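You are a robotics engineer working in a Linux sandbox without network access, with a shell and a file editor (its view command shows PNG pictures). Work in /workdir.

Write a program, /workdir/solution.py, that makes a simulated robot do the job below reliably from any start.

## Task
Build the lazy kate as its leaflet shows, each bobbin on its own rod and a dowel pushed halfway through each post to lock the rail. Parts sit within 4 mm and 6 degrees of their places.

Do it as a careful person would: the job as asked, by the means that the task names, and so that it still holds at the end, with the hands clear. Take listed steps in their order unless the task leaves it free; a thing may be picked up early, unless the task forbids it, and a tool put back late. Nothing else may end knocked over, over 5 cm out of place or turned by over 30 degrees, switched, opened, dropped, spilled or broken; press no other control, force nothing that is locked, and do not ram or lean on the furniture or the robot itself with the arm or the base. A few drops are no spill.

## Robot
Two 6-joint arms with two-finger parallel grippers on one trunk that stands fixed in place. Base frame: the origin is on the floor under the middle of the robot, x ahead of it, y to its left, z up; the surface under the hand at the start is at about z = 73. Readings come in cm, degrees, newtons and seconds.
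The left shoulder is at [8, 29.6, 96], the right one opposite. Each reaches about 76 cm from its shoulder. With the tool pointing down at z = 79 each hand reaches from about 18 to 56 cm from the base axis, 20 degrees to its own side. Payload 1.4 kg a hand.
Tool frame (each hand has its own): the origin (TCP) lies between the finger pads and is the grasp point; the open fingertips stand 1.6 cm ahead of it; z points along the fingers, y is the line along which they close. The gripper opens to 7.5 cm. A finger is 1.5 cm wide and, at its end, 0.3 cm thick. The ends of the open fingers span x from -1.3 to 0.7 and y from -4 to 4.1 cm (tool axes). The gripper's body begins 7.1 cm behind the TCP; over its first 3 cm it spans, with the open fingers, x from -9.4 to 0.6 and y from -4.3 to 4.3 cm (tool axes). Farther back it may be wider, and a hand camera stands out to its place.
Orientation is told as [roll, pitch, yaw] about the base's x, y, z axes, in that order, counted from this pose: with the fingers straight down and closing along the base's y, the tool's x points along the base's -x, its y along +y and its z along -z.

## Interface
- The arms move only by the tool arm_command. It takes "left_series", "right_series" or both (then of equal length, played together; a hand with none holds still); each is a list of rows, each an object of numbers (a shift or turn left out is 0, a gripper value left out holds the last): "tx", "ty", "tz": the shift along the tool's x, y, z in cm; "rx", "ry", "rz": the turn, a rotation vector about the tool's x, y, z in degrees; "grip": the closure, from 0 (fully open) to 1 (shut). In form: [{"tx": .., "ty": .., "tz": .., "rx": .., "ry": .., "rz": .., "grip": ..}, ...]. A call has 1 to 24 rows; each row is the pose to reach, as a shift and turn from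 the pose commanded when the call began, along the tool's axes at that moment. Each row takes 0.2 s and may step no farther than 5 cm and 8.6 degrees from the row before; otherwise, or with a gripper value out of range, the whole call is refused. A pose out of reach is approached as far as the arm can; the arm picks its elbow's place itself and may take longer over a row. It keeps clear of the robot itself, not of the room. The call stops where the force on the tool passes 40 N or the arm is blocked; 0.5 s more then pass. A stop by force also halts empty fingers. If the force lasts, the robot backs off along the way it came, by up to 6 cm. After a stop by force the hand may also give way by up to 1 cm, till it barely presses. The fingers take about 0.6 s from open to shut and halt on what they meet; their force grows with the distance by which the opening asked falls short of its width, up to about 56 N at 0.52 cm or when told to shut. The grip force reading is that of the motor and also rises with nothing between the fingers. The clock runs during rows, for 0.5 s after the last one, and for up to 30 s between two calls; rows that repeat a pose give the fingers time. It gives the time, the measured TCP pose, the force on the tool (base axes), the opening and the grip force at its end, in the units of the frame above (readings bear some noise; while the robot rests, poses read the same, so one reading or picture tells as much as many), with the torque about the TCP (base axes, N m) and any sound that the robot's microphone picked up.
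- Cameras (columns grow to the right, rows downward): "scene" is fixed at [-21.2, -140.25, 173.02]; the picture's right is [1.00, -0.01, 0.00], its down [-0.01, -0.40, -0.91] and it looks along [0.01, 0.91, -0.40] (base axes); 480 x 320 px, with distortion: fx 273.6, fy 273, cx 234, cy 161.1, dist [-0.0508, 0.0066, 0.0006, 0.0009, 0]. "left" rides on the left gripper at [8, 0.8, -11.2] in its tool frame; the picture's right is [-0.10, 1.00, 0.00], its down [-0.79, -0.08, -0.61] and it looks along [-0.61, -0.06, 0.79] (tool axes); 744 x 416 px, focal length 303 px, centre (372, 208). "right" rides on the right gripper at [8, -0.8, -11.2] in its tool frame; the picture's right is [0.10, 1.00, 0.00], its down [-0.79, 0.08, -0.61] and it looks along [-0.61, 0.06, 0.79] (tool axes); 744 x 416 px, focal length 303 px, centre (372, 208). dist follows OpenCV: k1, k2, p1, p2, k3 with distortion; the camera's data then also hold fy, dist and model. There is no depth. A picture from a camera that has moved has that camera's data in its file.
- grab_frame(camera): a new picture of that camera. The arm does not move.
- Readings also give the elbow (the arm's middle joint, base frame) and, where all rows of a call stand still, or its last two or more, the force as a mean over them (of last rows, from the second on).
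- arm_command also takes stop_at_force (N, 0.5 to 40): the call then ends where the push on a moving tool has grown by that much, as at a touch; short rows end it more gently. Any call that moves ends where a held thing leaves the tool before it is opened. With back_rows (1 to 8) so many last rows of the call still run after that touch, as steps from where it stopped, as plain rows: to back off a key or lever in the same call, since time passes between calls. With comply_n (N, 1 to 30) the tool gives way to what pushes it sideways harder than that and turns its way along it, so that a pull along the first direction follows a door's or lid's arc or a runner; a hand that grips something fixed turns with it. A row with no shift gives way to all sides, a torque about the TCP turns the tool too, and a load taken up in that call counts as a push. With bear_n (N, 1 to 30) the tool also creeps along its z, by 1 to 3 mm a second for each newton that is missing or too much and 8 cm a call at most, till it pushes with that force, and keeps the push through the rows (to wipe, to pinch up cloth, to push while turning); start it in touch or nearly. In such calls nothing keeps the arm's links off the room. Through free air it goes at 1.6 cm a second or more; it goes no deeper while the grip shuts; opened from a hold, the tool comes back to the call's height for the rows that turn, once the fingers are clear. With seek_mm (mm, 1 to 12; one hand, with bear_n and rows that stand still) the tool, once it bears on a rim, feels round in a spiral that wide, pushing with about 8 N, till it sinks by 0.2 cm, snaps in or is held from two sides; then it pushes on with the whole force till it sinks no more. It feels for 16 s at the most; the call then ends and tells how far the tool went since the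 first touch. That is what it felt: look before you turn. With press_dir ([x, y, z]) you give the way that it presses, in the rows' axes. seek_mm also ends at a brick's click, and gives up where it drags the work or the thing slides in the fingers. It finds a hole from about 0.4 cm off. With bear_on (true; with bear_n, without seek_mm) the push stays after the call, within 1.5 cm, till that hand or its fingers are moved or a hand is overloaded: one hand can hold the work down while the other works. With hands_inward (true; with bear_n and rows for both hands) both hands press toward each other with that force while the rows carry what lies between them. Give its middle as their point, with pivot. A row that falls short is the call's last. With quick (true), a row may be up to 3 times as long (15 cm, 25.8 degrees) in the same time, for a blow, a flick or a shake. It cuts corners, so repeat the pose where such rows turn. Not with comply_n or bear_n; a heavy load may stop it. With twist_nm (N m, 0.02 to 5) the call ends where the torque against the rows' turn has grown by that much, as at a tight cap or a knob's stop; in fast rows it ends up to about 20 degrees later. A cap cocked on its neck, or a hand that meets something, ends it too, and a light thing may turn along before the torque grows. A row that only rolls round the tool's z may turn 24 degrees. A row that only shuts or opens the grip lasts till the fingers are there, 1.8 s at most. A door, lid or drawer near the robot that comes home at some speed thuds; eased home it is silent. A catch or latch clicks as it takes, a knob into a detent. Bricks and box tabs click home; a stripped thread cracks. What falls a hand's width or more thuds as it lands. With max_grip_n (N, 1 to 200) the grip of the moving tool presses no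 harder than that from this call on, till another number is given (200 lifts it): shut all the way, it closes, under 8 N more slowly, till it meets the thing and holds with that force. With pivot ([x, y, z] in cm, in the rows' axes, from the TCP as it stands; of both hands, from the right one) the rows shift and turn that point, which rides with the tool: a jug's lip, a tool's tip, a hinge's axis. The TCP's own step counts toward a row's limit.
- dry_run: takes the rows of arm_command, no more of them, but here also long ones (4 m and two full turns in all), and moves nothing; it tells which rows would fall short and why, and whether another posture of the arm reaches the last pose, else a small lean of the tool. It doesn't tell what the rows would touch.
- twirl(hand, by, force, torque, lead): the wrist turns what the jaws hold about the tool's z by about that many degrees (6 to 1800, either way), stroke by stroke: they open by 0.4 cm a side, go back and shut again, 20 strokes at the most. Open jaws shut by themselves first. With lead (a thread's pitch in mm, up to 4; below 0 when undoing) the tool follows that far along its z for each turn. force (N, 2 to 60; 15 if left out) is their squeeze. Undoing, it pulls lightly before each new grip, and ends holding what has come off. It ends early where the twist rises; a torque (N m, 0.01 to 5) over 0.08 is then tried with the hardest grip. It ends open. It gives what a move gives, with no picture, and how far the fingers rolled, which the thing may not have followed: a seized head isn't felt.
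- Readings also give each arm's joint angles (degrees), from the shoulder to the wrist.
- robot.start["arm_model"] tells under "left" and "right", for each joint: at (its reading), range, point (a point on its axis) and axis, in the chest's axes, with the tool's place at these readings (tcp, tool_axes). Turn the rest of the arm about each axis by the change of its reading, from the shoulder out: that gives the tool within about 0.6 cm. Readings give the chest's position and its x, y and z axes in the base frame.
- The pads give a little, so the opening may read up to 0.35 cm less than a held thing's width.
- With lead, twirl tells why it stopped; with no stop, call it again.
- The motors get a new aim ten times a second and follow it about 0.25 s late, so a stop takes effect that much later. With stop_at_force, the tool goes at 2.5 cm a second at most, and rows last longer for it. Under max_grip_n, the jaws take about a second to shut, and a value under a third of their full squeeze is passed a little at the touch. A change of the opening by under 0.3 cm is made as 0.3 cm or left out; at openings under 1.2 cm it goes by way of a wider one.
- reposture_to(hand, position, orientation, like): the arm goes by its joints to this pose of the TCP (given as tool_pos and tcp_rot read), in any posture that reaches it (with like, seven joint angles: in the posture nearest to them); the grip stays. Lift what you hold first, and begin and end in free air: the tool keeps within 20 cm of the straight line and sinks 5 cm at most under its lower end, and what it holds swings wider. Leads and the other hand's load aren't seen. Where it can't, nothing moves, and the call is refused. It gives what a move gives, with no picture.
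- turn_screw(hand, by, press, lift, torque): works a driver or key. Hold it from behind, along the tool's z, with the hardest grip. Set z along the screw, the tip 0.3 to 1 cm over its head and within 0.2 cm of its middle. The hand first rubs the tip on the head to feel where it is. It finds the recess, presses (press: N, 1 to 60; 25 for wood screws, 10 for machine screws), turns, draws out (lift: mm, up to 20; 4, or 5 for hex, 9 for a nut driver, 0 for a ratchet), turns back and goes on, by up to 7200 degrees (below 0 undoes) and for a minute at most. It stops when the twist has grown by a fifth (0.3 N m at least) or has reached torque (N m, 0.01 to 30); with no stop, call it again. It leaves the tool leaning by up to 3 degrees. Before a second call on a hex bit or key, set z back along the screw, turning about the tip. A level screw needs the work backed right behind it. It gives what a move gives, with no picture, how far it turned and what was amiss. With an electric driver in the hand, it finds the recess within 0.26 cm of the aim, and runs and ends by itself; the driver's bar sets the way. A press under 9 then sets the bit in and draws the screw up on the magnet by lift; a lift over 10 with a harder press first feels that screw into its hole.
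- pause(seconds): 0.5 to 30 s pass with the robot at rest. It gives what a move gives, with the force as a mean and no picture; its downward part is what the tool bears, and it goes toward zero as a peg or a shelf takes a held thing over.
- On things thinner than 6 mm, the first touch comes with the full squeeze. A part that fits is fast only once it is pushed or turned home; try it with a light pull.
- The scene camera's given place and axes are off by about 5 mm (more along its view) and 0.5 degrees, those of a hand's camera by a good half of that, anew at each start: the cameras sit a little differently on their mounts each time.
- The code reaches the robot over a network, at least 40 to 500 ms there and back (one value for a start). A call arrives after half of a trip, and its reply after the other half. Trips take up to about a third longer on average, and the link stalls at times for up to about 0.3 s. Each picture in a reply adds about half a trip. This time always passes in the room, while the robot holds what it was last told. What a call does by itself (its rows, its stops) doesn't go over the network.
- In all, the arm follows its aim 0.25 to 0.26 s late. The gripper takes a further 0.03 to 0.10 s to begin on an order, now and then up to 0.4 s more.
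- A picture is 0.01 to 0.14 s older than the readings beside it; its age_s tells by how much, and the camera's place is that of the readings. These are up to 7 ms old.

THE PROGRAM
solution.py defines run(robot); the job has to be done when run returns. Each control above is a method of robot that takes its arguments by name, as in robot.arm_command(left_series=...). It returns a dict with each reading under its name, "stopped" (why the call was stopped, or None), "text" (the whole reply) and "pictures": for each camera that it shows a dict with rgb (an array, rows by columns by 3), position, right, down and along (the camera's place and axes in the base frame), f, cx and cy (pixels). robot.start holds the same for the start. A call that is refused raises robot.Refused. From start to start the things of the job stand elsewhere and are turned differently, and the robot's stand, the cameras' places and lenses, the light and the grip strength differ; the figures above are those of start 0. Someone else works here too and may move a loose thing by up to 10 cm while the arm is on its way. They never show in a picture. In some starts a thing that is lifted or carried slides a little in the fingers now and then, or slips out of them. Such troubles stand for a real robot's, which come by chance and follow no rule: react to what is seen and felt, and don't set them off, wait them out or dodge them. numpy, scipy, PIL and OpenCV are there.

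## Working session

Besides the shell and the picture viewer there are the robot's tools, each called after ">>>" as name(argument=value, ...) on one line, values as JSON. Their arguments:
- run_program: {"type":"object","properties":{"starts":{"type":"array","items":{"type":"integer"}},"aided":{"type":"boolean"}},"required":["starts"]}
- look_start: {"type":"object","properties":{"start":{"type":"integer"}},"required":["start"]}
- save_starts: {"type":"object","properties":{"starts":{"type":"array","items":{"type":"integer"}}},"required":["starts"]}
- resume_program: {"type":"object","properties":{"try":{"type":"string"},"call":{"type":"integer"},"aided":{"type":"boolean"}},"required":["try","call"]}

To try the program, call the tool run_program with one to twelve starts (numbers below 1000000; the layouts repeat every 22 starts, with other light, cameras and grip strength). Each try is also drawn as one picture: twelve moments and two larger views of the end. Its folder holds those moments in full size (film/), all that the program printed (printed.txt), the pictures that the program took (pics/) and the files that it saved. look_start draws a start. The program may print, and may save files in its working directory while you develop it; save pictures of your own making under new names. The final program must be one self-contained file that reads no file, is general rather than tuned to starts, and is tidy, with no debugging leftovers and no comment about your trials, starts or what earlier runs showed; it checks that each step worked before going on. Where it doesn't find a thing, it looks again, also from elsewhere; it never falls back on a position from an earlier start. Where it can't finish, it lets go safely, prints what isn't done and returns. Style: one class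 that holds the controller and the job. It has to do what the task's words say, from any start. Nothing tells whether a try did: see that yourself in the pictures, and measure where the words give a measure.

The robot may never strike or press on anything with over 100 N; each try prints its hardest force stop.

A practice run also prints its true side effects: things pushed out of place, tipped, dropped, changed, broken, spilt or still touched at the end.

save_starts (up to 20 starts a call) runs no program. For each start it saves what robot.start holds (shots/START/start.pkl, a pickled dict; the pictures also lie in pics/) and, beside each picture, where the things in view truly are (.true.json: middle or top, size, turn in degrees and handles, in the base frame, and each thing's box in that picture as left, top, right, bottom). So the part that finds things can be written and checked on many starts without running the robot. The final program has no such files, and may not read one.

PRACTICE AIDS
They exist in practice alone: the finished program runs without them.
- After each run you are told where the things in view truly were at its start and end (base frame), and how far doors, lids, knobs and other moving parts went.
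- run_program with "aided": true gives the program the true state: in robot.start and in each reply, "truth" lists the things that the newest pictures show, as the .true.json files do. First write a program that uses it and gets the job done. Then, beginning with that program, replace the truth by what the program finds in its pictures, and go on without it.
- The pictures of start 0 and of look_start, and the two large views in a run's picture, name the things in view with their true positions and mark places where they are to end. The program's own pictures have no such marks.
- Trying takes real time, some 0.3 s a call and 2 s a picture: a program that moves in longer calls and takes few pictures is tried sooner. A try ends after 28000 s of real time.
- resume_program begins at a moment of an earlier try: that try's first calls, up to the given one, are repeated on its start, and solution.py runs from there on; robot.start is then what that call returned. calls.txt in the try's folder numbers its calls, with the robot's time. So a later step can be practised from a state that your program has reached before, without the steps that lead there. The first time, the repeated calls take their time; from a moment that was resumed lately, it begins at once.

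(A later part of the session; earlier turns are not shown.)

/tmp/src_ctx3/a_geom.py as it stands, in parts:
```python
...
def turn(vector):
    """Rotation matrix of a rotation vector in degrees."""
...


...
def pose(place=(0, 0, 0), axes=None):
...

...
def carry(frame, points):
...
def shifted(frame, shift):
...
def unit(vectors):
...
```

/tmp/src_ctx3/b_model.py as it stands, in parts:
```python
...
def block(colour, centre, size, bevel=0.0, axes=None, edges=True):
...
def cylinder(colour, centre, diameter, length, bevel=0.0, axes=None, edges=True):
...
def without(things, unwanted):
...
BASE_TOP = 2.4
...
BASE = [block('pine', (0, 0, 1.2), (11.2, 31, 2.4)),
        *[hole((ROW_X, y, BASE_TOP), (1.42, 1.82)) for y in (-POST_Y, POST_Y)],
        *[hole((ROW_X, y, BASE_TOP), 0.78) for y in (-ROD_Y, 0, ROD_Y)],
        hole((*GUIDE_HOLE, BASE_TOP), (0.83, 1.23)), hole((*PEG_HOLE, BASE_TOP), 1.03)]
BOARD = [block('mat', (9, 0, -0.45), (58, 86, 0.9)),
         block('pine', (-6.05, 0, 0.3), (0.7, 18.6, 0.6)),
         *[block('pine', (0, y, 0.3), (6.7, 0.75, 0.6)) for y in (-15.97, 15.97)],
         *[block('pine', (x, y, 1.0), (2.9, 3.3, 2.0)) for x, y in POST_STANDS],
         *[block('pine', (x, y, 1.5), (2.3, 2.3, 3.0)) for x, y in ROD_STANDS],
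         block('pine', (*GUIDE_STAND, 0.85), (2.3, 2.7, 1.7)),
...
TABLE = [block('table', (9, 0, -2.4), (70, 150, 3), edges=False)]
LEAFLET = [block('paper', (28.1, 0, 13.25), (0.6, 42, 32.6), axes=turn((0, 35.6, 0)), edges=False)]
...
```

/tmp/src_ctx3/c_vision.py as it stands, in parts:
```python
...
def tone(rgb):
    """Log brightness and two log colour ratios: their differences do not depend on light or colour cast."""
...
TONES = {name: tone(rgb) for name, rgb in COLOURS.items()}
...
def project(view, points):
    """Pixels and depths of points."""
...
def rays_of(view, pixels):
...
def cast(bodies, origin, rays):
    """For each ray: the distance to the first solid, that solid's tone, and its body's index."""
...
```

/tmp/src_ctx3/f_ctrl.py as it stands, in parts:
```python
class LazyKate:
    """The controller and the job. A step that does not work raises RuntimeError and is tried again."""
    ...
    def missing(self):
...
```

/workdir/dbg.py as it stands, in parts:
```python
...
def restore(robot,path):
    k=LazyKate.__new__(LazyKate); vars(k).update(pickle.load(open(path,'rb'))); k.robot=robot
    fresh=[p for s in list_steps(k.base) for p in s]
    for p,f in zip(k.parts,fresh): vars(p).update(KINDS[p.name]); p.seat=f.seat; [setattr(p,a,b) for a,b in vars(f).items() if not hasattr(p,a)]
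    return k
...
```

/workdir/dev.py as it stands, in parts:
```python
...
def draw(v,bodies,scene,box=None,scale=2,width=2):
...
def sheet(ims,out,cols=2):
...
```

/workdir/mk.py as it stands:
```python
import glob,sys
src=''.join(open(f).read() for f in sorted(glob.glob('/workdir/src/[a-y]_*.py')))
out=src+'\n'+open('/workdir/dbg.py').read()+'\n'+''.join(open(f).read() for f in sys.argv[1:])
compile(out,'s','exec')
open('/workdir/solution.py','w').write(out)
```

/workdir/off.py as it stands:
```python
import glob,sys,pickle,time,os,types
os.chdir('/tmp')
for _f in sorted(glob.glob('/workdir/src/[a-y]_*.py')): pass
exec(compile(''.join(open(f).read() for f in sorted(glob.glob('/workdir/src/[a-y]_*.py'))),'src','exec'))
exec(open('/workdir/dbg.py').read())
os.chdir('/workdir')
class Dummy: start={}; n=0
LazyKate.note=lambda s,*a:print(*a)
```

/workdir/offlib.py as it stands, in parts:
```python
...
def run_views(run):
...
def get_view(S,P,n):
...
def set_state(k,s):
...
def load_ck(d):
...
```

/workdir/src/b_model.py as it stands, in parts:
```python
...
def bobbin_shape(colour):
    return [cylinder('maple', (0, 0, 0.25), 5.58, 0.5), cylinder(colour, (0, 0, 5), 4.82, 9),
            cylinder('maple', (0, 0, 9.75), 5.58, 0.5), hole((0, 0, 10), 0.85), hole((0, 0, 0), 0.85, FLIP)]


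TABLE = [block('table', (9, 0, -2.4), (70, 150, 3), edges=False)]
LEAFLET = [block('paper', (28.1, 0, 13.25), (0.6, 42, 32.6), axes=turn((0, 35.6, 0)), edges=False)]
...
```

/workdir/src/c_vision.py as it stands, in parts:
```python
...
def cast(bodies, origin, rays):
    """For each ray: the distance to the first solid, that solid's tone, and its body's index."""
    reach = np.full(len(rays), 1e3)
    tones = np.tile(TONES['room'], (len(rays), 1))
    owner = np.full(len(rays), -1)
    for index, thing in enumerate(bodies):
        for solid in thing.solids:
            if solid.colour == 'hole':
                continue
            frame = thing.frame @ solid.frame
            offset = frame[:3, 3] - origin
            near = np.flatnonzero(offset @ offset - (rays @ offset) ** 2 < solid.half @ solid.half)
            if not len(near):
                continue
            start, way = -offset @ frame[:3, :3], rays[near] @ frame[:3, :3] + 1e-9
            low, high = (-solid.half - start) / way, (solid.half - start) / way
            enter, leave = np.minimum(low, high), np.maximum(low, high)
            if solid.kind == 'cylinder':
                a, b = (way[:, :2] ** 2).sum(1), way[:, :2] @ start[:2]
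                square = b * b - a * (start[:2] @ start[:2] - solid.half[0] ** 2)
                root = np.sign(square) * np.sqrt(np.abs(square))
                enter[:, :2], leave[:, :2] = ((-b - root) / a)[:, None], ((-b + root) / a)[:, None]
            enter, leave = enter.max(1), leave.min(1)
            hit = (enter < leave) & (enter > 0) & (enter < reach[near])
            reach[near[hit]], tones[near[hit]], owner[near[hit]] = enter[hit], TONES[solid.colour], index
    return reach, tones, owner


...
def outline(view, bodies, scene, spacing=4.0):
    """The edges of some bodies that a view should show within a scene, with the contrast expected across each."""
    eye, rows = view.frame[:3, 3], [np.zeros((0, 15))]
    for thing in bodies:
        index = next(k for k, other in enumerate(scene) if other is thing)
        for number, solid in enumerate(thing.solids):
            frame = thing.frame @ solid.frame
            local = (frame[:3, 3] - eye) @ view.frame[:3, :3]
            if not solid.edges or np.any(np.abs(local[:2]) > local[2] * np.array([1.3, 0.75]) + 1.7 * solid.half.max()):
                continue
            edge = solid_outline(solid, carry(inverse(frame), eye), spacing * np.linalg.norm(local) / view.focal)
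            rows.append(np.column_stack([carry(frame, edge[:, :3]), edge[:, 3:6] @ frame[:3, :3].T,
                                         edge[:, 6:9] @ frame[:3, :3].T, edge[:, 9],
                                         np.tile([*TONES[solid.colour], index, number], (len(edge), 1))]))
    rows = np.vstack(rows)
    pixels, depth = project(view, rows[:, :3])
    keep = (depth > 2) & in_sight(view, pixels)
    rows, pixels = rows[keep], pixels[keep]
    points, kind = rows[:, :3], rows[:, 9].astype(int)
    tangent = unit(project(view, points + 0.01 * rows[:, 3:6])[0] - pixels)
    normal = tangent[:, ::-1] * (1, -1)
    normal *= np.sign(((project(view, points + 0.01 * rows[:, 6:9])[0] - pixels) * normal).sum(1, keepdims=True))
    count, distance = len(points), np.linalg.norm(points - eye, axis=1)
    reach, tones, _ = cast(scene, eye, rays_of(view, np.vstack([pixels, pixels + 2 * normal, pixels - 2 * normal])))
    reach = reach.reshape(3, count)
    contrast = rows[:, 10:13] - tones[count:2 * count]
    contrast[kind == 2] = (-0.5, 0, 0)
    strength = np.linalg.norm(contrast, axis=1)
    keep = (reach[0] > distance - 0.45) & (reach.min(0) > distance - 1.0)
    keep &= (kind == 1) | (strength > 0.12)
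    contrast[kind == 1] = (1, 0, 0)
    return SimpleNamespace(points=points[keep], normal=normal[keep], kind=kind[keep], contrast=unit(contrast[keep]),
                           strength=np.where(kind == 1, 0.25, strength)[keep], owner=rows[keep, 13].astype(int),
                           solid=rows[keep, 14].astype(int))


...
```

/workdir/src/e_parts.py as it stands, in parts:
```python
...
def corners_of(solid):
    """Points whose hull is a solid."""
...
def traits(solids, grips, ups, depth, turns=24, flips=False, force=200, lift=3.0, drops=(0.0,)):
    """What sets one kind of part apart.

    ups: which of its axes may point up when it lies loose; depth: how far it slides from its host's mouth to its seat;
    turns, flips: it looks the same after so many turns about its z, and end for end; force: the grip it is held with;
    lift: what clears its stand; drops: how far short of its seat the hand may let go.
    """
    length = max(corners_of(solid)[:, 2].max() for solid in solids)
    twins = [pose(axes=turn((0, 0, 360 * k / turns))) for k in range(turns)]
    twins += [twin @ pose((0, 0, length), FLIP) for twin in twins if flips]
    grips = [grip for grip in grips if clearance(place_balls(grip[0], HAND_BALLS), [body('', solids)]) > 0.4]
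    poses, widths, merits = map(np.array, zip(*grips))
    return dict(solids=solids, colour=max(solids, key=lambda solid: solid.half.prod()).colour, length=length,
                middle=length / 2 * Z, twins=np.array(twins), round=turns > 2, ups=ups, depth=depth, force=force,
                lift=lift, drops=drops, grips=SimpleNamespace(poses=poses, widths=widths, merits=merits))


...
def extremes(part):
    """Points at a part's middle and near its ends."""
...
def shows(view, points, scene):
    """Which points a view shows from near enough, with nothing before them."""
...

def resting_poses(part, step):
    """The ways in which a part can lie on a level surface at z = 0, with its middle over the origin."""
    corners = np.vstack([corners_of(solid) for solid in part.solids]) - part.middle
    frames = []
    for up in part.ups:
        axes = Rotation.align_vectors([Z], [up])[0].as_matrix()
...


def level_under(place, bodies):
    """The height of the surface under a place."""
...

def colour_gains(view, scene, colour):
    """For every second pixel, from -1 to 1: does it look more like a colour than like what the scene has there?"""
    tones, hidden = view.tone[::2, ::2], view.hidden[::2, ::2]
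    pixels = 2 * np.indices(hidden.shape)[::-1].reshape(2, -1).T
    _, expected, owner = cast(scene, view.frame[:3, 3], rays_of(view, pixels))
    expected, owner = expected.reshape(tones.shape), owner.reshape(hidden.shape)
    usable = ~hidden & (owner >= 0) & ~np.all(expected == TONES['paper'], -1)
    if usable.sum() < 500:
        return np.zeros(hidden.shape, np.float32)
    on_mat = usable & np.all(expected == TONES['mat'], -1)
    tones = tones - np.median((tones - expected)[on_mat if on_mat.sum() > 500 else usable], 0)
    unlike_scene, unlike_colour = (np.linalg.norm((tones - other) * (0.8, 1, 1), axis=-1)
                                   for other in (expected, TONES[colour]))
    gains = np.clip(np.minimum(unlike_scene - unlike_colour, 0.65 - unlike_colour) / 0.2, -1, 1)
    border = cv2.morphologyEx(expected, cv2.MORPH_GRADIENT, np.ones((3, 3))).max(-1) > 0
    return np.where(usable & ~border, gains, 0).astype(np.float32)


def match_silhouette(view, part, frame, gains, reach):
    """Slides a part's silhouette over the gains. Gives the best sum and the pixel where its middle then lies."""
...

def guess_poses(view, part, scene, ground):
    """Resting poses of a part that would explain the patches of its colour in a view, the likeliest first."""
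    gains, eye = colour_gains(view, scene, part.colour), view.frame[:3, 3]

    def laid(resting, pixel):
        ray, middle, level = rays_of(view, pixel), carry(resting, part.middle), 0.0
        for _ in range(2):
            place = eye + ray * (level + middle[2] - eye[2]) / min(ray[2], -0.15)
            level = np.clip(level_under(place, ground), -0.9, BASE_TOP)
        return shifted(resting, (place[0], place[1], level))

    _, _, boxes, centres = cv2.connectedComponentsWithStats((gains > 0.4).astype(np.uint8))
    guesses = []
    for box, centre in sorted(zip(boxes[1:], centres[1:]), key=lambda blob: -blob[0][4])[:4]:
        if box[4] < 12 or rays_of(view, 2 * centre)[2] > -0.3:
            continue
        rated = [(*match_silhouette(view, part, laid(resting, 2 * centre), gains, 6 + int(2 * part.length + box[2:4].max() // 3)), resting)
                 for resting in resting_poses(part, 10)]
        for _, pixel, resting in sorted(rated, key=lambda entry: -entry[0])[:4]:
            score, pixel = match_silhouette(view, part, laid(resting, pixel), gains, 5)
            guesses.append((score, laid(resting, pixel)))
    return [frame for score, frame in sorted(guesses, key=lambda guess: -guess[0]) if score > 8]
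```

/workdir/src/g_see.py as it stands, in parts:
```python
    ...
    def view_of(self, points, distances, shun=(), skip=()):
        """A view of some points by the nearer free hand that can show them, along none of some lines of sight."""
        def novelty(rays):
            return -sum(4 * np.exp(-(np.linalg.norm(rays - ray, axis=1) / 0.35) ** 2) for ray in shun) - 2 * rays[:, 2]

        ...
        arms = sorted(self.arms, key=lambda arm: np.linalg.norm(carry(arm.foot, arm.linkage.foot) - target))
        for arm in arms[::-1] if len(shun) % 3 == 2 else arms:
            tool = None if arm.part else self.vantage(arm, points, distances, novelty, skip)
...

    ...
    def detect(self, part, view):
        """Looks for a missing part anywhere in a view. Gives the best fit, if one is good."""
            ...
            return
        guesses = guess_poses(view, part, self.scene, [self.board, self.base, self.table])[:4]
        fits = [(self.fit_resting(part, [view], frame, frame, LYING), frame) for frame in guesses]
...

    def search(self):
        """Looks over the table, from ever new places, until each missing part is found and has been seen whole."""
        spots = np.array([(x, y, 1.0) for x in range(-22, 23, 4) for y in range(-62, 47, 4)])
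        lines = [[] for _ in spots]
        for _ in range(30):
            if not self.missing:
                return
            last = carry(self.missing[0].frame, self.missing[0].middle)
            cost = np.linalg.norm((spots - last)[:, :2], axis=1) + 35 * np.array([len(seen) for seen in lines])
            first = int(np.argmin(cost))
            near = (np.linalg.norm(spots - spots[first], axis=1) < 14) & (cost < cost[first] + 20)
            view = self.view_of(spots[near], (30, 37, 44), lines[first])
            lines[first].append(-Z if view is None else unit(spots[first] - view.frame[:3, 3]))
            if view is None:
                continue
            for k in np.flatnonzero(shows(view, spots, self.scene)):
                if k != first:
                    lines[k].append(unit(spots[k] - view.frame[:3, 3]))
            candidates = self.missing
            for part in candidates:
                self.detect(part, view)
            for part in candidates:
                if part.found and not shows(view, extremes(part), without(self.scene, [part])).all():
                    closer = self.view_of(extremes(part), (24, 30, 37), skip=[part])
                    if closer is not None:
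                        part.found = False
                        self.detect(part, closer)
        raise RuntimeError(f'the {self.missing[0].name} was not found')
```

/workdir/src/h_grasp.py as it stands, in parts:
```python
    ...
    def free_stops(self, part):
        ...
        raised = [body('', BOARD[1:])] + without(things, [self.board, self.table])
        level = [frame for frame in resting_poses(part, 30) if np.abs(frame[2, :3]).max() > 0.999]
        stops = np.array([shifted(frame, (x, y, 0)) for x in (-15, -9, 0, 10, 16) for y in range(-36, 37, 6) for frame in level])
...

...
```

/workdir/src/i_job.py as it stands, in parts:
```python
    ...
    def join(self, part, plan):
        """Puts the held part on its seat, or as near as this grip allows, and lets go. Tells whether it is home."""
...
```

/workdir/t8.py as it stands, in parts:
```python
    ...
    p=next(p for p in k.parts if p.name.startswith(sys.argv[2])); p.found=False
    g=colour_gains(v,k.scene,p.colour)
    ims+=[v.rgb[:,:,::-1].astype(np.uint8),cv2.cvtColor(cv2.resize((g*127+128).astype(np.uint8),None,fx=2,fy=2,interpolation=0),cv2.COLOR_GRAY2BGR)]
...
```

View /workdir/v/m.png

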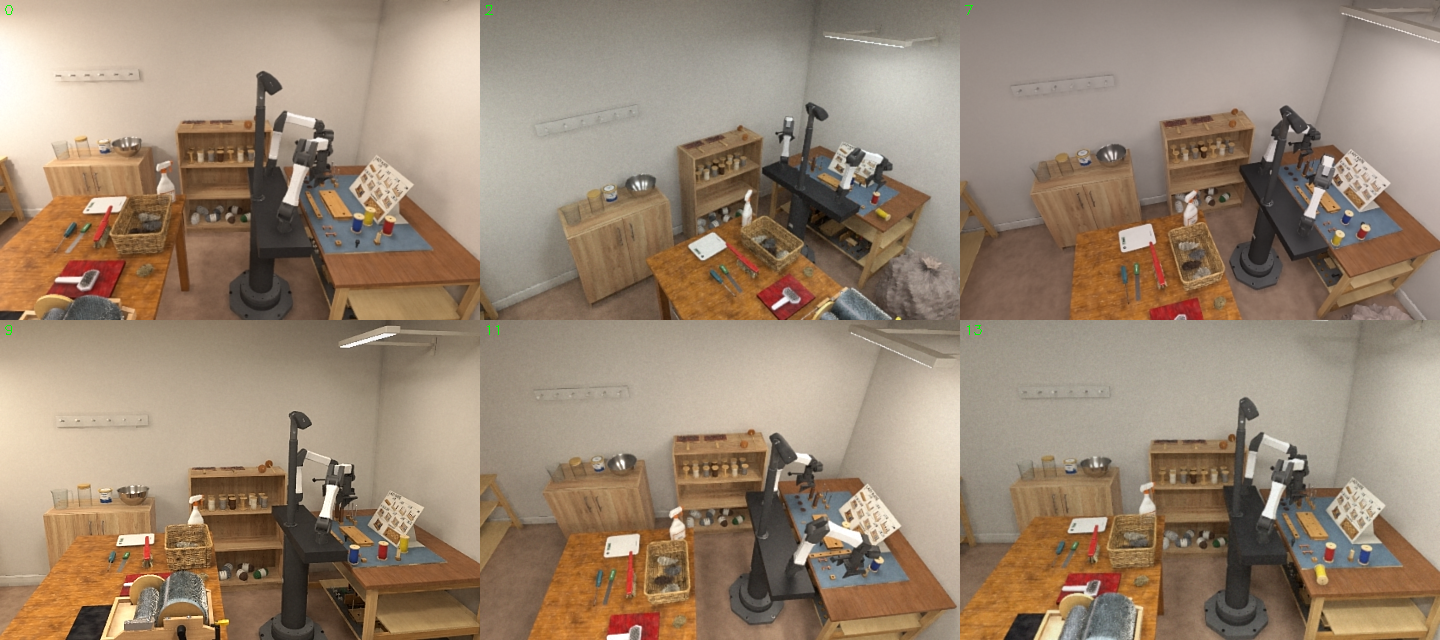

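```bash
cd /workdir && cat > ed.py <<'E'
import re
def sub(f,a,b,n=1):
    f='/workdir/src/'+f+'.py'; s=open(f).read(); assert s.count(a)>=1,(f,a); open(f,'w').write(s.replace(a,b,n))
def redef(f,name,new):
    """replace a whole function or method"""
    f='/workdir/src/'+f+'.py'; s=open(f).read()
    m=re.search(r'^( *)def '+name+r'\(.*?\n(?=\n*(?:\1[^ \n]|[^ \n]|\Z))',s,re.S|re.M); assert m,name
    open(f,'w').write(s[:m.start()]+new.strip('\n')+'\n'+s[m.end():] if new else s[:m.start()]+s[m.end():].lstrip('\n'))
E
python - <<'E'
from ed import *
sub('b_model',"TABLE = [block('table', (9, 0, -2.4), (70, 150, 3), edges=False)]","TABLE = [block('table', (18.5, 0, -2.4), (79, 126, 3), edges=False), block('room', (0, 75, 30), (120, 20, 80), edges=False)]")
redef('e_parts','colour_gains','''
def colour_gains(view, scene, colour):
    """For every second pixel, from -1 to 1: does it look more like a colour than like what the scene has there?"""
    tones, hidden = view.tone[::2, ::2], view.hidden[::2, ::2]
    pixels = 2 * np.indices(hidden.shape)[::-1].reshape(2, -1).T
    expected = cast(scene, view.frame[:3, 3], rays_of(view, pixels))[1].reshape(tones.shape)
    on_mat, on_paper, in_room = (np.all(expected == TONES[name], -1) for name in ('mat', 'paper', 'room'))
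    usable = ~hidden & ~on_paper & ~in_room
    if usable.sum() < 500:
        return np.zeros(hidden.shape, np.float32)
    tones = tones - np.median((tones - expected)[usable & on_mat if (usable & on_mat).sum() > 500 else usable], 0)
    unlike_scene, unlike_room, unlike_colour = (np.linalg.norm((tones - other) * (0.8, 1, 1), axis=-1)
                                                for other in (expected, TONES['room'], TONES[colour]))
    gains = np.clip((np.minimum(np.minimum(unlike_scene, unlike_room), 0.65) - unlike_colour) / 0.2, -1, 1)
    border = cv2.morphologyEx(expected, cv2.MORPH_GRADIENT, np.ones((3, 3))).max(-1) > 0
    return np.where(usable & ~border, gains, 0).astype(np.float32)
''')
redef('e_parts','guess_poses','''
def guess_poses(view, part, scene, ground):
    """Resting poses of a part that would explain the patches of its colour in a view, the likeliest first."""
    gains, eye = colour_gains(view, scene, part.colour), view.frame[:3, 3]

    def laid(resting, pixel):
        ray, middle, level = rays_of(view, pixel), carry(resting, part.middle), 0.0
        for _ in range(2):
            place = eye + ray * (level + middle[2] - eye[2]) / min(ray[2], -0.15)
            level = np.clip(level_under(place, ground), -0.9, BASE_TOP)
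        return shifted(resting, (place[0], place[1], level))

    _, _, boxes, centres = cv2.connectedComponentsWithStats((gains > 0.3).astype(np.uint8))
    guesses = []
    for box, centre in sorted(zip(boxes[1:], 2 * centres[1:]), key=lambda blob: -blob[0][4])[:6]:
        slope = -rays_of(view, centre)[2]
        size = part.span * view.focal * slope / eye[2] / 2
        if box[4] < 12 or slope < 0.3 or not 0.1 * size < box[2:4].max() < 3 * size:
            continue
        for up in part.ups:
            rated = [(*match_silhouette(view, part, laid(resting, centre), gains, 6 + int(size / 2)), resting)
                     for resting in resting_poses(part, up, 10)]
            for _, pixel, resting in sorted(rated, key=lambda entry: -entry[0])[:2]:
                score, pixel = match_silhouette(view, part, laid(resting, pixel), gains, 5)
                guesses.append((score, laid(resting, pixel)))
    return [frame for score, frame in sorted(guesses, key=lambda guess: -guess[0]) if score > 8]
''')
redef('e_parts','resting_poses','''
def resting_poses(part, up, step):
    """The poses of a part that lies with one of its axes up on a level surface at z = 0, its middle over the origin."""
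    corners = np.vstack([corners_of(solid) for solid in part.solids]) - part.middle
    axes = Rotation.align_vectors([Z], [up])[0].as_matrix()
    span = 1 if part.round and abs(up[2]) == 1 else 180 if up[2] or part.twins[-1, 2, 2] < 0 else 360
    return [pose((0, 0, -(corners @ up).min()), turn((0, 0, yaw)) @ axes) @ pose(-part.middle) for yaw in range(0, span, step)]
''')
sub('e_parts',"""    length = max(corners_of(solid)[:, 2].max() for solid in solids)
""","""    size = np.ptp(np.vstack([corners_of(solid) for solid in solids]), axis=0)
    length = size[2]
""")
sub('e_parts',"length=length,\n","length=length,\n                span=size.max(),")
sub('e_parts',"span=size.max(),                middle","span=size.max(), middle")
sub('h_grasp',"level = [frame for frame in resting_poses(part, 30) if np.abs(frame[2, :3]).max() > 0.999]","level = [frame for up in part.ups if np.abs(up).max() == 1 for frame in resting_poses(part, up, 30)]")
sub('g_see',"[self.board, self.base, self.table])[:4]","[self.board, self.base, self.table])[:7]")
redef('g_see','search','''
    def search(self):
        """Looks over the table, from ever new places, until each missing part is found and has been seen whole."""
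        spots = np.array([(x, y, 1.5) for x in range(-18, 23, 4) for y in range(-60, 47, 4)])
        spots[:, 2] += BASE_TOP * np.all(np.abs(spots[:, :2]) < BASE[0].half[:2] + 1, axis=1)
        looks, eyes = np.zeros(len(spots)), []
        while self.missing:
            if len(eyes) > 24:
                raise RuntimeError(f'the {self.missing[0].name} was not found')
            last = carry(self.missing[0].frame, self.missing[0].middle)
            cost = np.linalg.norm((spots - last)[:, :2], axis=1) + 35 * looks
            first = spots[np.argmin(cost)]
            near = (np.linalg.norm(spots - first, axis=1) < 16) & (cost < cost.min() + 20)
            view = self.view_of(spots[near], (30, 37, 44), [unit(first - eye) for eye in eyes[-5:]])
            looks += 0.4 * near
            eyes.append(first + 30 * Z if view is None else view.frame[:3, 3])
            if view is None:
                continue
            looks += 0.8 * shows(view, spots, self.scene)
            candidates = self.missing
            for part in candidates:
                self.detect(part, view)
            for part in candidates:
                if part.found and not shows(view, extremes(part), without(self.scene, [part])).all():
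                    closer = self.view_of(extremes(part), (24, 30, 37), skip=[part])
                    if closer is not None:
                        part.found = False
                        self.detect(part, closer)
''')
sub('g_see',"return -sum(4 * np.exp(-(np.linalg.norm(rays - ray, axis=1) / 0.35) ** 2) for ray in shun) - 2 * rays[:, 2]","return -sum(3 * np.exp(-(np.linalg.norm(rays - ray, axis=1) / 0.3) ** 2) for ray in shun) - 2 * rays[:, 2]")
sub('g_see',"for arm in arms[::-1] if len(shun) % 3 == 2 else arms:","for arm in arms[::-1] if len(shun) > 1 and self.random.random() < 0.25 else arms:")
E
cat > t10.py <<'E'
exec(open('/workdir/offlib.py').read())
d,S,P=run_views(sys.argv[1]); k=load_ck(d)
LazyKate.note=lambda s,*a:print(*a) if a[0]!='detect' else print('  ',a[1],' '.join(f'{sh:.2f}/{c}@{p}' for sh,c,p in sorted(a[2],key=lambda e:-e[0])[:3]))
for n in list(map(int,sys.argv[3:])) or [s['n'] for s in S][:30]:
    v,s=get_view(S,P,n); set_state(k,s); v.arm=k.left if s['side']=='left' else k.right
    print(n); t0=time.process_time()
    for p in k.parts:
        if p.loose and sys.argv[2] in p.name+'*':
            f,fo=p.frame,p.found; p.found=False; k.detect(p,v); p.frame,p.found=f,fo
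    print('   t %.1f'%(time.process_time()-t0))
E
python t10.py 019 '*' 8 10 12 14 16 18 20 22 29 38 41 44 46 | cut -c1-200
```

```text
8
   yellow bobbin 0.33/54@[ 16.83 -18.08   4.99] 0.21/63@[ 14.03 -18.87   2.78] 0.11/83@[ 14.58 -17.33   2.85]
   blue bobbin 0.85/109@[  3.76 -25.76   4.84] 0.05/108@[  2.29 -26.29   2.8 ] 0.03/107@[  2.17 -25.93   2.79]
   red bobbin 0.95/86@[ 20.24 -28.78   4.83] 0.24/84@[ 19.27 -29.7    2.81] 0.22/82@[ 19.62 -27.22   2.79]
   rail 
   peg 1.00/25@[ -2.21 -39.51   2.37] 0.53/30@[ -1.61 -39.71   1.12] 0.53/30@[ -1.61 -39.73   1.12]
   t 0.9
10
   yellow bobbin 0.68/94@[ 13.12 -19.34   4.76] 0.23/87@[ 11.9  -20.04   2.78] 0.18/108@[ 13.43 -21.04   2.8 ]
   blue bobbin 0.84/109@[  3.55 -25.75   4.86] 0.18/73@[  1.66 -28.38   2.77] 0.16/76@[  1.96 -28.52   2.79]
   red bobbin 0.90/71@[ 19.99 -28.64   4.92] 0.16/88@[ 18.32 -29.13   2.75] 0.11/87@[ 18.25 -29.63   2.79]
   rail 
   peg 
   t 0.8
12
   yellow bobbin 0.65/140@[ 12.97 -19.55   4.9 ] 0.14/132@[ 13.87 -20.51   2.79] 0.08/126@[ 13.75 -20.29   2.85]
   blue bobbin 0.95/95@[  3.51 -25.83   4.99] 0.42/55@[  2.   -24.11   2.79] 0.39/54@[  2.01 -24.13   2.81]
   red bobbin 0.67/135@[ 19.87 -28.77   4.97] 0.16/132@[ 20.92 -29.8    2.8 ] 0.13/132@[ 19.52 -27.6    2.79]
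   rail 
   peg 
   t 1.2
14
   yellow bobbin 
   blue bobbin 0.88/17@[  3.92 -26.19   4.96] 0.60/20@[  5.45 -24.42   2.83] 0.46/24@[  4.32 -22.8    2.77]
   red bobbin 
   rail 0.99/236@[-14.     0.01   1.36] 0.99/236@[-14.     0.01   1.36] 0.99/236@[-14.     0.01   1.36]
   peg 0.29/14@[-25.22 -20.47   1.46] 0.19/21@[-24.84 -21.03   0.18] 0.16/19@[-25.17 -20.3    1.45]
   t 1.7
16
   yellow bobbin 
   blue bobbin 0.84/81@[  3.82 -25.95   5.  ] 0.84/81@[  3.82 -25.95   4.99] 0.50/32@[  8.68 -22.6    2.8 ]
   red bobbin 
   rail 
   peg 0.35/20@[-25.29 -47.75   0.19] 0.22/27@[-25.31 -46.28   0.21] 0.18/28@[-25.02 -47.91   1.45]
   t 0.8
18
   yellow bobbin 
   blue bobbin 
   red bobbin 
   rail 
   peg 0.00/25@[-10.52 -66.7    0.19] 0.00/33@[-10.64 -66.53   0.19] 0.00/30@[-18.1  -65.22   0.19]
   t 0.7
20
   yellow bobbin 0.15/48@[ 12.92 -20.26   5.04] 0.08/36@[ 14.68 -20.55   2.79]
   blue bobbin 
   red bobbin 
   rail 0.64/88@[-14.33   7.6    0.9 ] 0.64/87@[-14.38   7.62   0.85] 0.59/92@[-14.4    6.18   0.83]
   peg 0.24/25@[-21.57   3.82   1.5 ] 0.22/18@[-22.62   3.98   0.19] 0.22/18@[-22.3    3.98   0.19]
   t 1.7
22
   yellow bobbin 0.67/145@[ 13.13 -19.85   4.89] 0.16/101@[ 16.17 -19.43   2.86] 0.15/71@[ 19.7  -21.15   2.72]
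   blue bobbin 0.03/65@[ -0.37 -23.39   2.79] 0.00/17@[  2.02 -25.04   2.79]
   red bobbin 0.74/23@[ 17.97 -30.25   2.74] 0.69/39@[ 20.1  -29.03   4.97] 0.65/23@[ 18.   -30.24   2.72]
   rail 0.75/106@[-13.89   0.05   1.22] 0.52/108@[-13.74   0.64   0.79] 0.49/115@[-13.73   1.45   0.89]
   peg 
   t 2.3
29
   yellow bobbin 0.85/122@[ 13.19 -19.91   4.86] 0.85/122@[ 13.2  -19.92   4.86] 0.18/67@[ 18.72 -22.59   2.85]
   blue bobbin 0.73/45@[  3.61 -25.88   4.95] 0.28/39@[  1.65 -26.43   2.76] 0.03/75@[  2.68 -26.44   2.77]
   red bobbin 0.58/81@[ 20.15 -29.1    4.82] 0.33/79@[ 21.25 -30.04   4.92] 0.26/34@[ 25.7  -31.78   2.78]
   rail 0.43/21@[ 21.31 -43.82   1.08] 0.42/12@[ 22.06 -42.06   1.  ] 0.15/27@[ 23.45 -42.77   0.59]
   peg 
   t 1.7
38
   yellow bobbin 0.70/30@[ 13.17 -19.67   4.99] 0.18/67@[  9.52 -21.1    2.78] 0.12/72@[  9.33 -20.4    2.75]
   blue bobbin 0.92/109@[  3.83 -25.81   4.82] 0.08/111@[  1.57 -26.36   2.79] 0.07/111@[  1.56 -25.54   2.77]
   red bobbin 0.72/60@[ 20.17 -28.89   4.79] 0.18/78@[ 21.18 -30.08   2.84] 0.15/71@[ 21.77 -30.65   2.82]
   rail 0.04/80@[  1.29 -42.22   0.97] 0.03/77@[  1.93 -42.34   0.97] 0.03/77@[  2.06 -42.36   0.6 ]
   peg 0.08/37@[-23.33 -39.9    0.18] 0.03/34@[-23.34 -40.29   0.19] 0.00/33@[-23.89 -41.79   0.19]
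   t 1.7
41
   yellow bobbin 0.81/108@[ 13.04 -19.64   4.89] 0.22/102@[ 15.02 -19.35   2.89] 0.22/102@[ 15.13 -18.89   2.8 ]
   blue bobbin 0.92/127@[  3.51 -25.76   4.83] 0.86/126@[  3.55 -25.74   4.83] 0.14/122@[  3.83 -26.31   2.81]
   red bobbin 0.87/38@[ 19.84 -28.95   5.03] 0.11/64@[ 17.7  -30.38   2.77] 0.09/65@[ 17.9  -30.59   2.78]
   rail 0.44/18@[-14.74   6.55   0.59] 0.44/32@[-14.92   4.59   0.91] 0.41/17@[-14.64   6.89   0.98]
   peg 0.64/14@[-21.57 -15.62   0.15] 0.53/19@[-21.22 -16.78   0.19] 0.43/21@[-21.16 -16.44   0.18]
   t 1.6
44
   yellow bobbin 
   blue bobbin 
   red bobbin 
   rail 
   peg 0.29/28@[-21.29  11.38   0.15] 0.07/27@[-21.61  11.66   0.16] 0.05/22@[-20.41  14.37   1.44]
   t 1.1
46
   yellow bobbin 
   blue bobbin 
   red bobbin 
   rail 0.64/44@[-14.55  -5.46   0.73] 0.62/39@[-14.33  -5.55   1.  ] 0.52/44@[-14.73  -6.37   0.65]
   peg 0.32/25@[-21.28   9.72   0.17] 0.15/27@[-21.61   9.39   0.16] 0.12/26@[-21.56   8.84   0.16]
   t 1.5
```

```bash
cd /workdir && python - <<'E'
s=open('dbg.py').read()
s=s.replace("    fresh=[p for","    k.table.solids=TABLE; k.board.solids=BOARD; k.base.solids=BASE; k.leaflet.solids=LEAFLET\n    fresh=[p for")
open('dbg.py','w').write(s)
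E
python t10.py 019 'peg' 8 14 16 18 20 38 41 44 46 | cut -c1-200
cat > t11.py <<'E'
exec(open('/workdir/offlib.py').read())
d,S,P=run_views('019'); k=load_ck(d); ims=[]
LazyKate.note=lambda s,*a:None
for n,name in ((12,'red'),(12,'yellow'),(10,'blue'),(41,'blue'),(41,'peg'),(22,'yellow')):
    v,s=get_view(S,P,n); set_state(k,s); v.arm=k.left if s['side']=='left' else k.right
    p=next(p for p in k.parts if p.name.startswith(name)); p.found=False; k.detect(p,v); p.found=True
    c=project(v,carry(p.frame,p.middle))[0]
    ims.append(draw(v,[p],k.scene,(c[0]-75,c[1]-75,c[0]+75,c[1]+75),3.5))
sheet(ims,'v/m.png',3)
E
python t11.py
```

```text
8
   peg 1.00/25@[ -2.21 -39.51   2.37] 0.53/30@[ -1.61 -39.71   1.12] 0.53/30@[ -1.61 -39.73   1.12]
   t 0.3
14
   peg 1.00/30@[ -2.16 -39.59   2.31] 1.00/29@[ -2.16 -39.58   2.31] 0.52/21@[ -0.36 -42.33   1.16]
   t 0.4
16
   peg 
   t 0.1
18
   peg 1.00/13@[ -2.19 -39.63   2.32] 1.00/14@[ -1.51 -38.5    1.07] 0.56/9@[ -1.   -37.14   1.11]
   t 0.3
20
   peg 
   t 0.1
38
   peg 
   t 0.1
41
   peg 1.00/24@[ -2.19 -39.87   2.34] 0.48/31@[ -2.44 -39.04   1.13] 0.37/30@[ -2.36 -39.77   1.12]
   t 0.2
44
   peg 0.00/0@[-1.29 24.14  1.09] 0.00/0@[-0.59 23.66  1.09] 0.00/0@[-0.69 23.78  1.09]
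   t 0.3
46
   peg 0.00/0@[14.05 22.36  1.09] 0.00/0@[14.15 22.59  1.09] 0.00/0@[21.27 22.3   1.09]
   t 0.4
```

View /workdir/v/m.png

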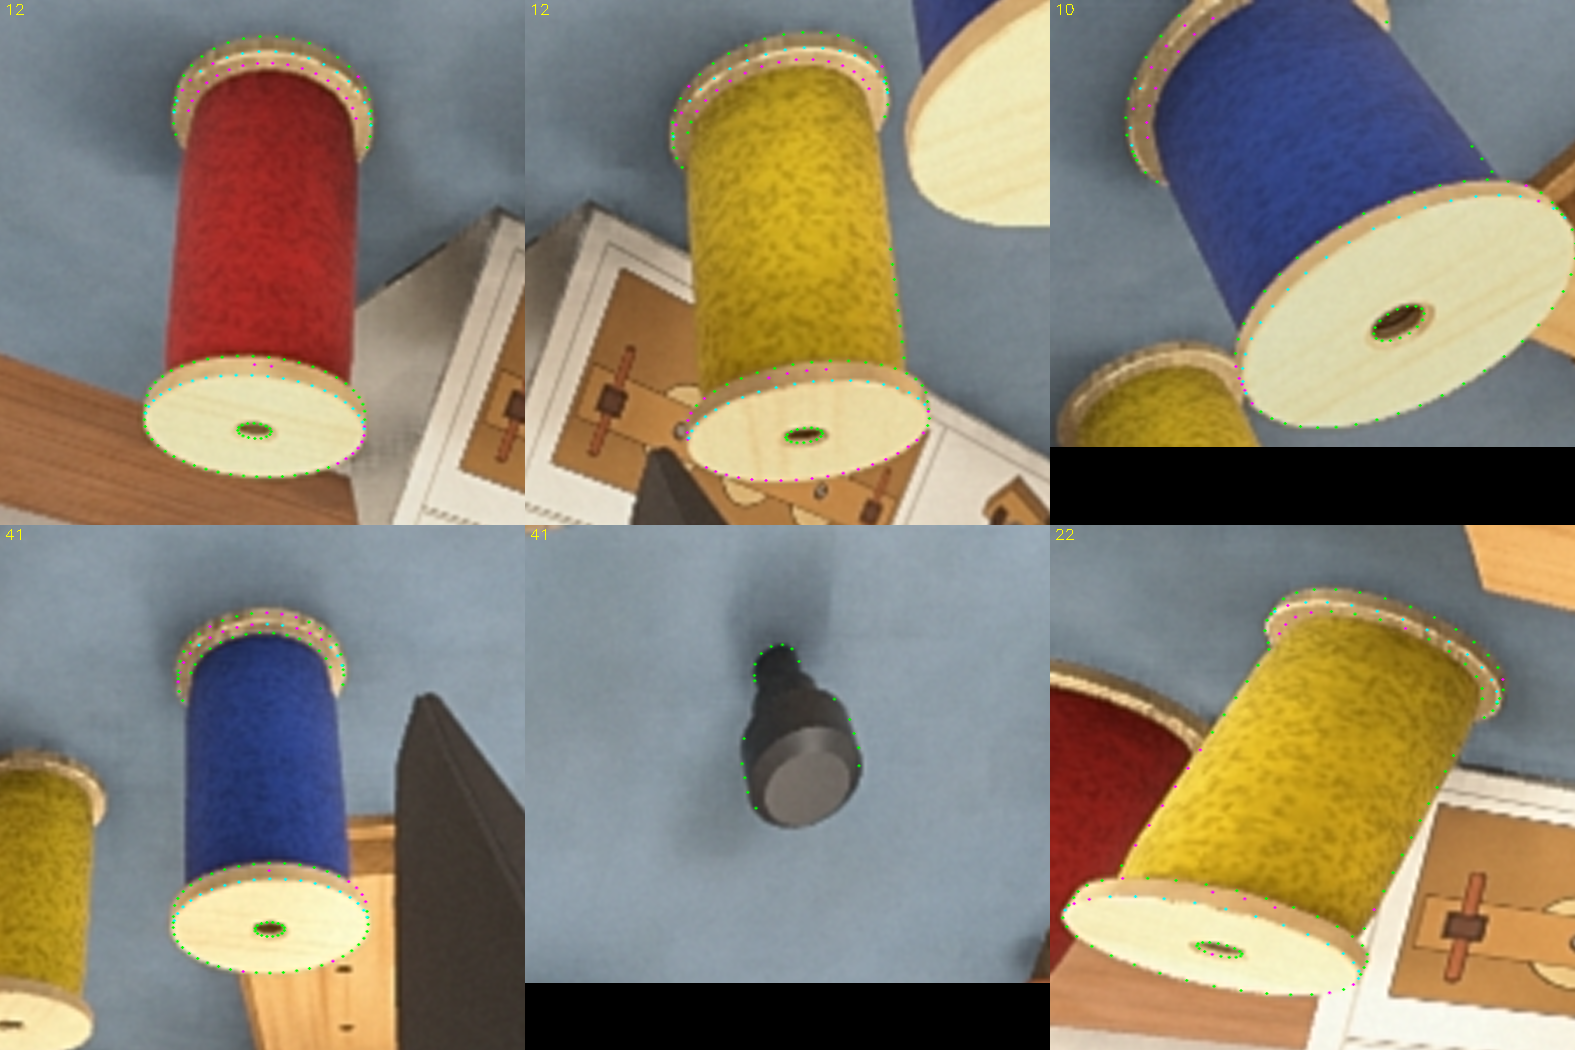

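```bash
cd /workdir && grep -n "cast(" src/*.py; grep -n "owner\|\.solid\b" src/*.py; python - <<'E'
from ed import *
sub('c_vision','''    """For each ray: the distance to the first solid, that solid's tone, and its body's index."""''','''    """For each ray: the distance to the first solid, that solid's tone, and its label."""''')
sub('c_vision',"""    for index, thing in enumerate(bodies):
        for solid in thing.solids:
            if solid.colour == 'hole':
                continue
            frame = thing.frame @ solid.frame
            offset""","""    for index, thing in enumerate(bodies):
        for label, solid in enumerate(thing.solids, 100 * index):
            if solid.colour == 'hole':
                continue
            frame = thing.frame @ solid.frame
            offset""")
sub('c_vision',"TONES[solid.colour], index\n","TONES[solid.colour], label\n")
sub('c_vision',"np.zeros((0, 15))","np.zeros((0, 14))")
sub('c_vision',"for number, solid in enumerate(thing.solids):","for label, solid in enumerate(thing.solids, 100 * index):")
sub('c_vision',"np.tile([*TONES[solid.colour], index, number], (len(edge), 1))","np.tile([*TONES[solid.colour], label], (len(edge), 1))")
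sub('c_vision',"""    reach, tones, _ = cast(scene, eye, rays_of(view, np.vstack([pixels, pixels + 2 * normal, pixels - 2 * normal])))
    reach = reach.reshape(3, count)
""","""    reach, tones, owner = cast(scene, eye, rays_of(view, np.vstack([pixels, pixels + 2 * normal, pixels - 2 * normal])))
    reach = np.where(owner.reshape(3, count) == rows[:, 13], distance, reach.reshape(3, count))
""")
sub('c_vision',"""strength=np.where(kind == 1, 0.25, strength)[keep], owner=rows[keep, 13].astype(int),
                           solid=rows[keep, 14].astype(int))""","""strength=np.where(kind == 1, 0.25, strength)[keep])""")
sub('b_model',"cylinder(colour, (0, 0, 5), 4.82, 9),","cylinder(colour, (0, 0, 5), 4.82, 9, 0.5),")
E
python t11.py
```

```text
src/c_vision.py:40:def cast(bodies, origin, rays):
src/c_vision.py:146:    reach, tones, _ = cast(scene, eye, rays_of(view, np.vstack([pixels, pixels + 2 * normal, pixels - 2 * normal])))
src/e_parts.py:161:    return in_sight(view, pixels, 6) & (depth > 0) & (distance < 52) & (cast(scene, eye, unit(points - eye))[0] > distance - 1)
src/e_parts.py:174:    return 30 - cast(bodies, np.array([place[0], place[1], 30.0]), -Z[None])[0][0]
src/e_parts.py:181:    expected = cast(scene, view.frame[:3, 3], rays_of(view, pixels))[1].reshape(tones.shape)
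src/g_see.py:69:            seen[:, k] &= cast(without(self.scene, skip), point, rays)[0] > lengths
src/c_vision.py:44:    owner = np.full(len(rays), -1)
src/c_vision.py:64:            reach[near[hit]], tones[near[hit]], owner[near[hit]] = enter[hit], TONES[solid.colour], index
src/c_vision.py:65:    return reach, tones, owner
src/c_vision.py:155:                           strength=np.where(kind == 1, 0.25, strength)[keep], owner=rows[keep, 13].astype(int),
```

View /workdir/v/m.png

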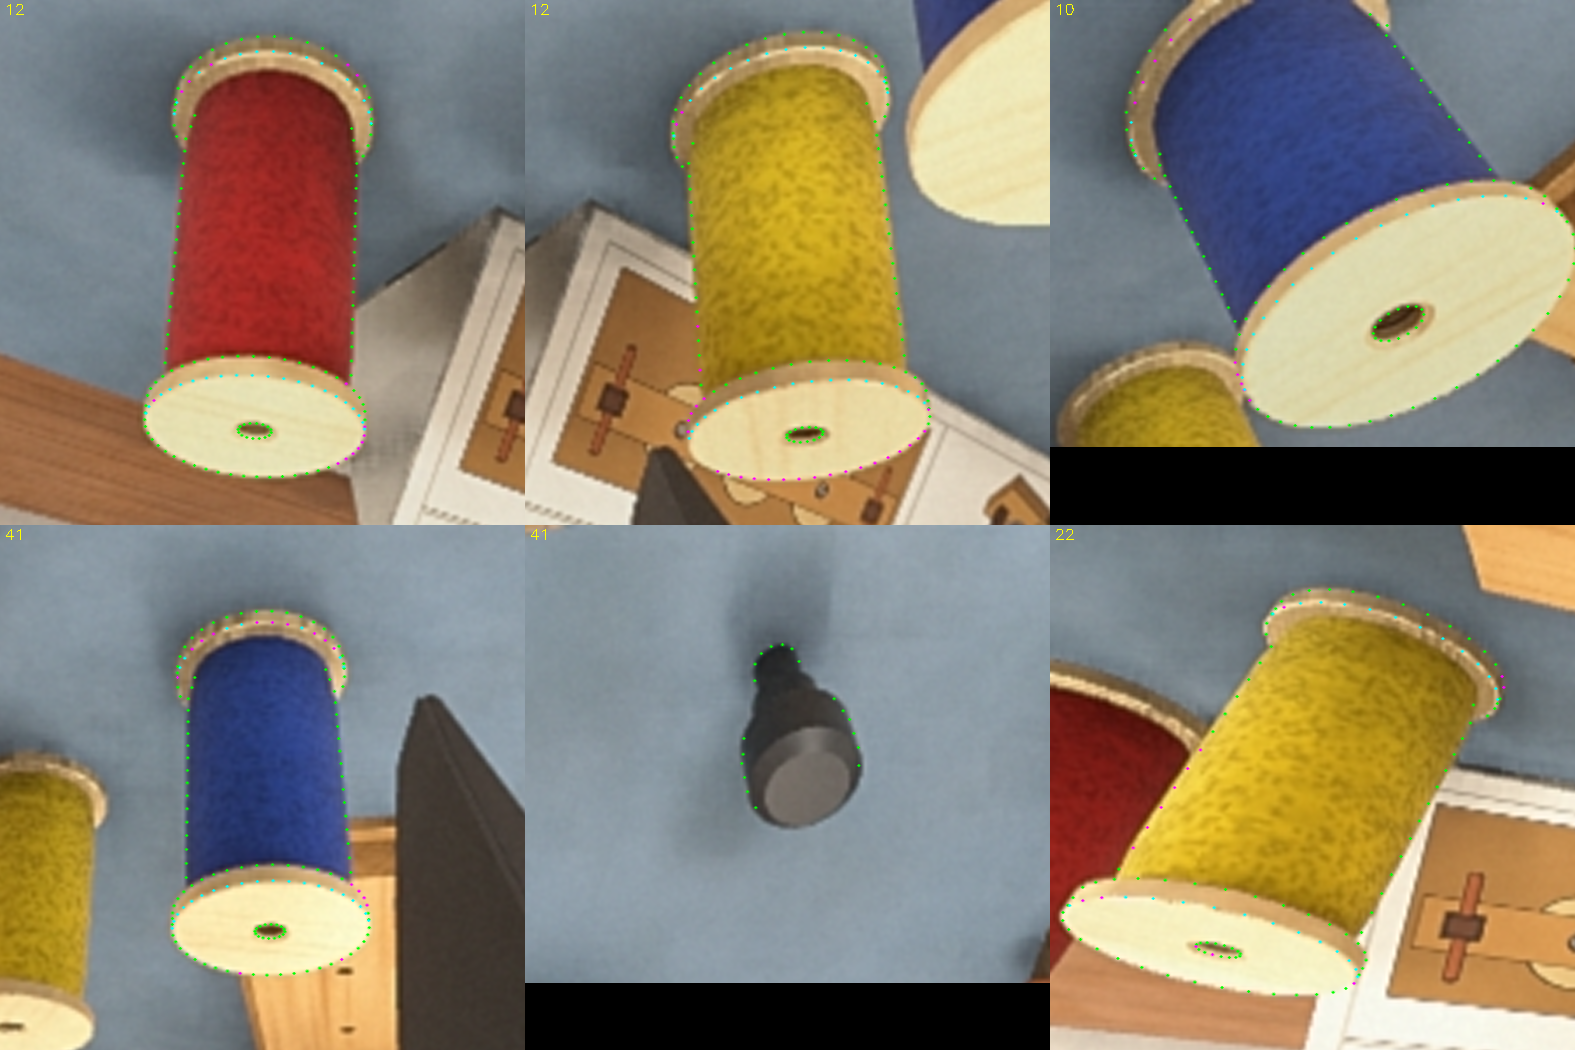

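```bash
cd /workdir && python - <<'E'
from ed import *
sub('c_vision',"np.zeros((0, 14))","np.zeros((0, 15))")
sub('c_vision',"np.tile([*TONES[solid.colour], label], (len(edge), 1))","np.tile([*TONES[solid.colour], label, solid.bevel], (len(edge), 1))")
sub('c_vision',"""    reach, tones, owner = cast(scene, eye, rays_of(view, np.vstack([pixels, pixels + 2 * normal, pixels - 2 * normal])))
""","""    beyond = pixels + (2 + 0.45 * rows[:, 14] * view.focal / distance)[:, None] * normal
    reach, tones, owner = cast(scene, eye, rays_of(view, np.vstack([pixels, beyond, pixels - 2 * normal])))
""")
E
python t10.py 019 '*' 8 12 41 | cut -c1-200; python mk.py
```

```text
8
   yellow bobbin 0.27/70@[ 16.38 -18.13   4.98] 0.19/83@[ 14.01 -18.85   2.78] 0.19/102@[ 13.45 -17.96   2.75]
   blue bobbin 0.82/145@[  3.41 -25.83   5.01] 0.15/142@[  2.29 -26.28   2.78] 0.14/142@[  2.24 -25.92   2.8 ]
   red bobbin 0.91/118@[ 19.6  -28.81   5.07] 0.33/110@[ 18.96 -28.95   2.86] 0.16/110@[ 19.77 -27.17   2.85]
   rail 0.28/65@[ 51.94 -26.6    0.21] 0.05/140@[ 47.66 -29.05   0.08] 0.01/122@[ 48.63 -27.88   0.09]
   peg 0.93/29@[ -2.2  -39.51   2.36] 0.53/30@[ -1.61 -39.71   1.12] 0.53/30@[ -1.61 -39.73   1.12]
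   t 1.2
12
   yellow bobbin 0.70/176@[ 12.97 -19.59   4.91] 0.12/175@[ 13.44 -20.57   2.89] 0.08/160@[ 13.33 -20.07   2.88]
   blue bobbin 0.95/103@[  3.51 -25.83   4.99] 0.36/50@[  2.06 -24.2    2.79] 0.27/51@[  1.93 -24.28   2.79]
   red bobbin 0.84/185@[ 19.84 -28.78   4.98] 0.12/177@[ 19.81 -28.11   2.92] 0.07/173@[ 20.19 -29.95   2.81]
   rail 0.10/115@[ 49.47 -17.51  -0.13] 0.08/86@[ 48.03 -19.96   0.06] 0.06/77@[ 47.77 -18.59   0.05]
   peg 
   t 1.4
41
   yellow bobbin 0.73/147@[ 12.93 -20.01   5.01] 0.19/136@[ 14.94 -18.91   2.82] 0.17/137@[ 14.85 -19.22   2.91]
   blue bobbin 0.92/175@[  3.51 -26.25   5.06] 0.92/175@[  3.51 -26.26   5.06] 0.20/162@[  3.56 -26.7    2.77]
   red bobbin 0.80/50@[ 19.91 -29.08   4.97] 0.18/93@[ 18.26 -30.82   2.77] 0.17/96@[ 17.95 -31.11   2.76]
   rail 0.44/18@[-14.74   6.55   0.59] 0.44/16@[-14.37   5.32   0.94] 0.44/32@[-14.92   4.59   0.91]
   peg 1.00/38@[ -2.18 -39.92   2.43] 0.47/43@[ -2.45 -39.25   1.1 ] 0.42/43@[ -2.36 -39.25   1.11]
   t 1.4
```

>>> run_program(starts=[0], aided=true)

```text
start 0: the program ran to its end; ended at 1813 s after 1320 calls; force stops 0; side effects: none; picture: runs/020_start0/film.png
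truly, at the start (base frame, cm): steel bobbin rod middle [56.5, 45.0, 81.4], turned -90.0 degrees; leather brake washer middle [36.5, 46.0, 74.9], turned -90.0 degrees; red plying bobbin middle [66.3, -20.8, 78.9], turned -77.0 degrees; steel bobbin rod middle [56.5, 38.5, 81.4], turned -90.0 degrees; leather brake washer middle [36.5, 38.5, 74.9], turned -90.0 degrees; yellow plying bobbin middle [59.4, -11.7, 78.9], turned 57.0 degrees; steel bobbin rod middle [56.5, 32.0, 81.4], turned -90.0 degrees; leather brake washer middle [36.5, 31.0, 74.9], turned -90.0 degrees; blue plying bobbin middle [50.0, -17.8, 78.9], turned 162.0 degrees; end post middle [46.5, 43.0, 82.3], turned -90.0 degrees; locking dowel middle [34.0, -16.0, 75.4], turned -90.0 degrees; end post middle [46.5, 34.0, 82.3], turned -90.0 degrees; locking dowel middle [34.0, -22.0, 75.4], turned -90.0 degrees; top rail middle [32.5, 8.0, 75.3], turned -90.0 degrees; wooden yarn guide middle [56.5, -29.0, 78.3], turned -90.0 degrees; black tension peg middle [44.3, -31.5, 76.2], turned 7.0 degrees
truly, at the end (base frame, cm): steel bobbin rod middle [47.8, 15.0, 81.9], turned -89.0 degrees; red plying bobbin middle [47.8, 15.0, 81.8], turned -63.0 degrees; steel bobbin rod middle [47.8, 8.0, 81.9], turned -147.0 degrees; yellow plying bobbin middle [47.8, 8.1, 81.8], turned 68.0 degrees; steel bobbin rod middle [47.8, 1.1, 81.9], turned -124.0 degrees; blue plying bobbin middle [47.8, 1.1, 81.8], turned -138.0 degrees; end post middle [47.8, 20.8, 82.7], turned -90.0 degrees; locking dowel middle [34.0, -16.0, 75.4], turned -90.0 degrees; end post middle [47.8, -4.8, 82.7], turned -90.0 degrees; locking dowel middle [34.0, -22.0, 75.4], turned -90.0 degrees; top rail middle [47.8, 8.1, 88.1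], turned -90.0 degrees; wooden yarn guide middle [56.5, -29.0, 78.3], turned -90.0 degrees; black tension peg middle [44.3, -31.5, 76.2], turned 7.0 degrees; lazy kate base middle [46.6, 8.0, 75.1], turned -90.0 degrees
Stopped because the dowel could not be picked up. Not fitted: dowel, dowel, peg, guide
calls 1319 real 1412 cpu 109
```

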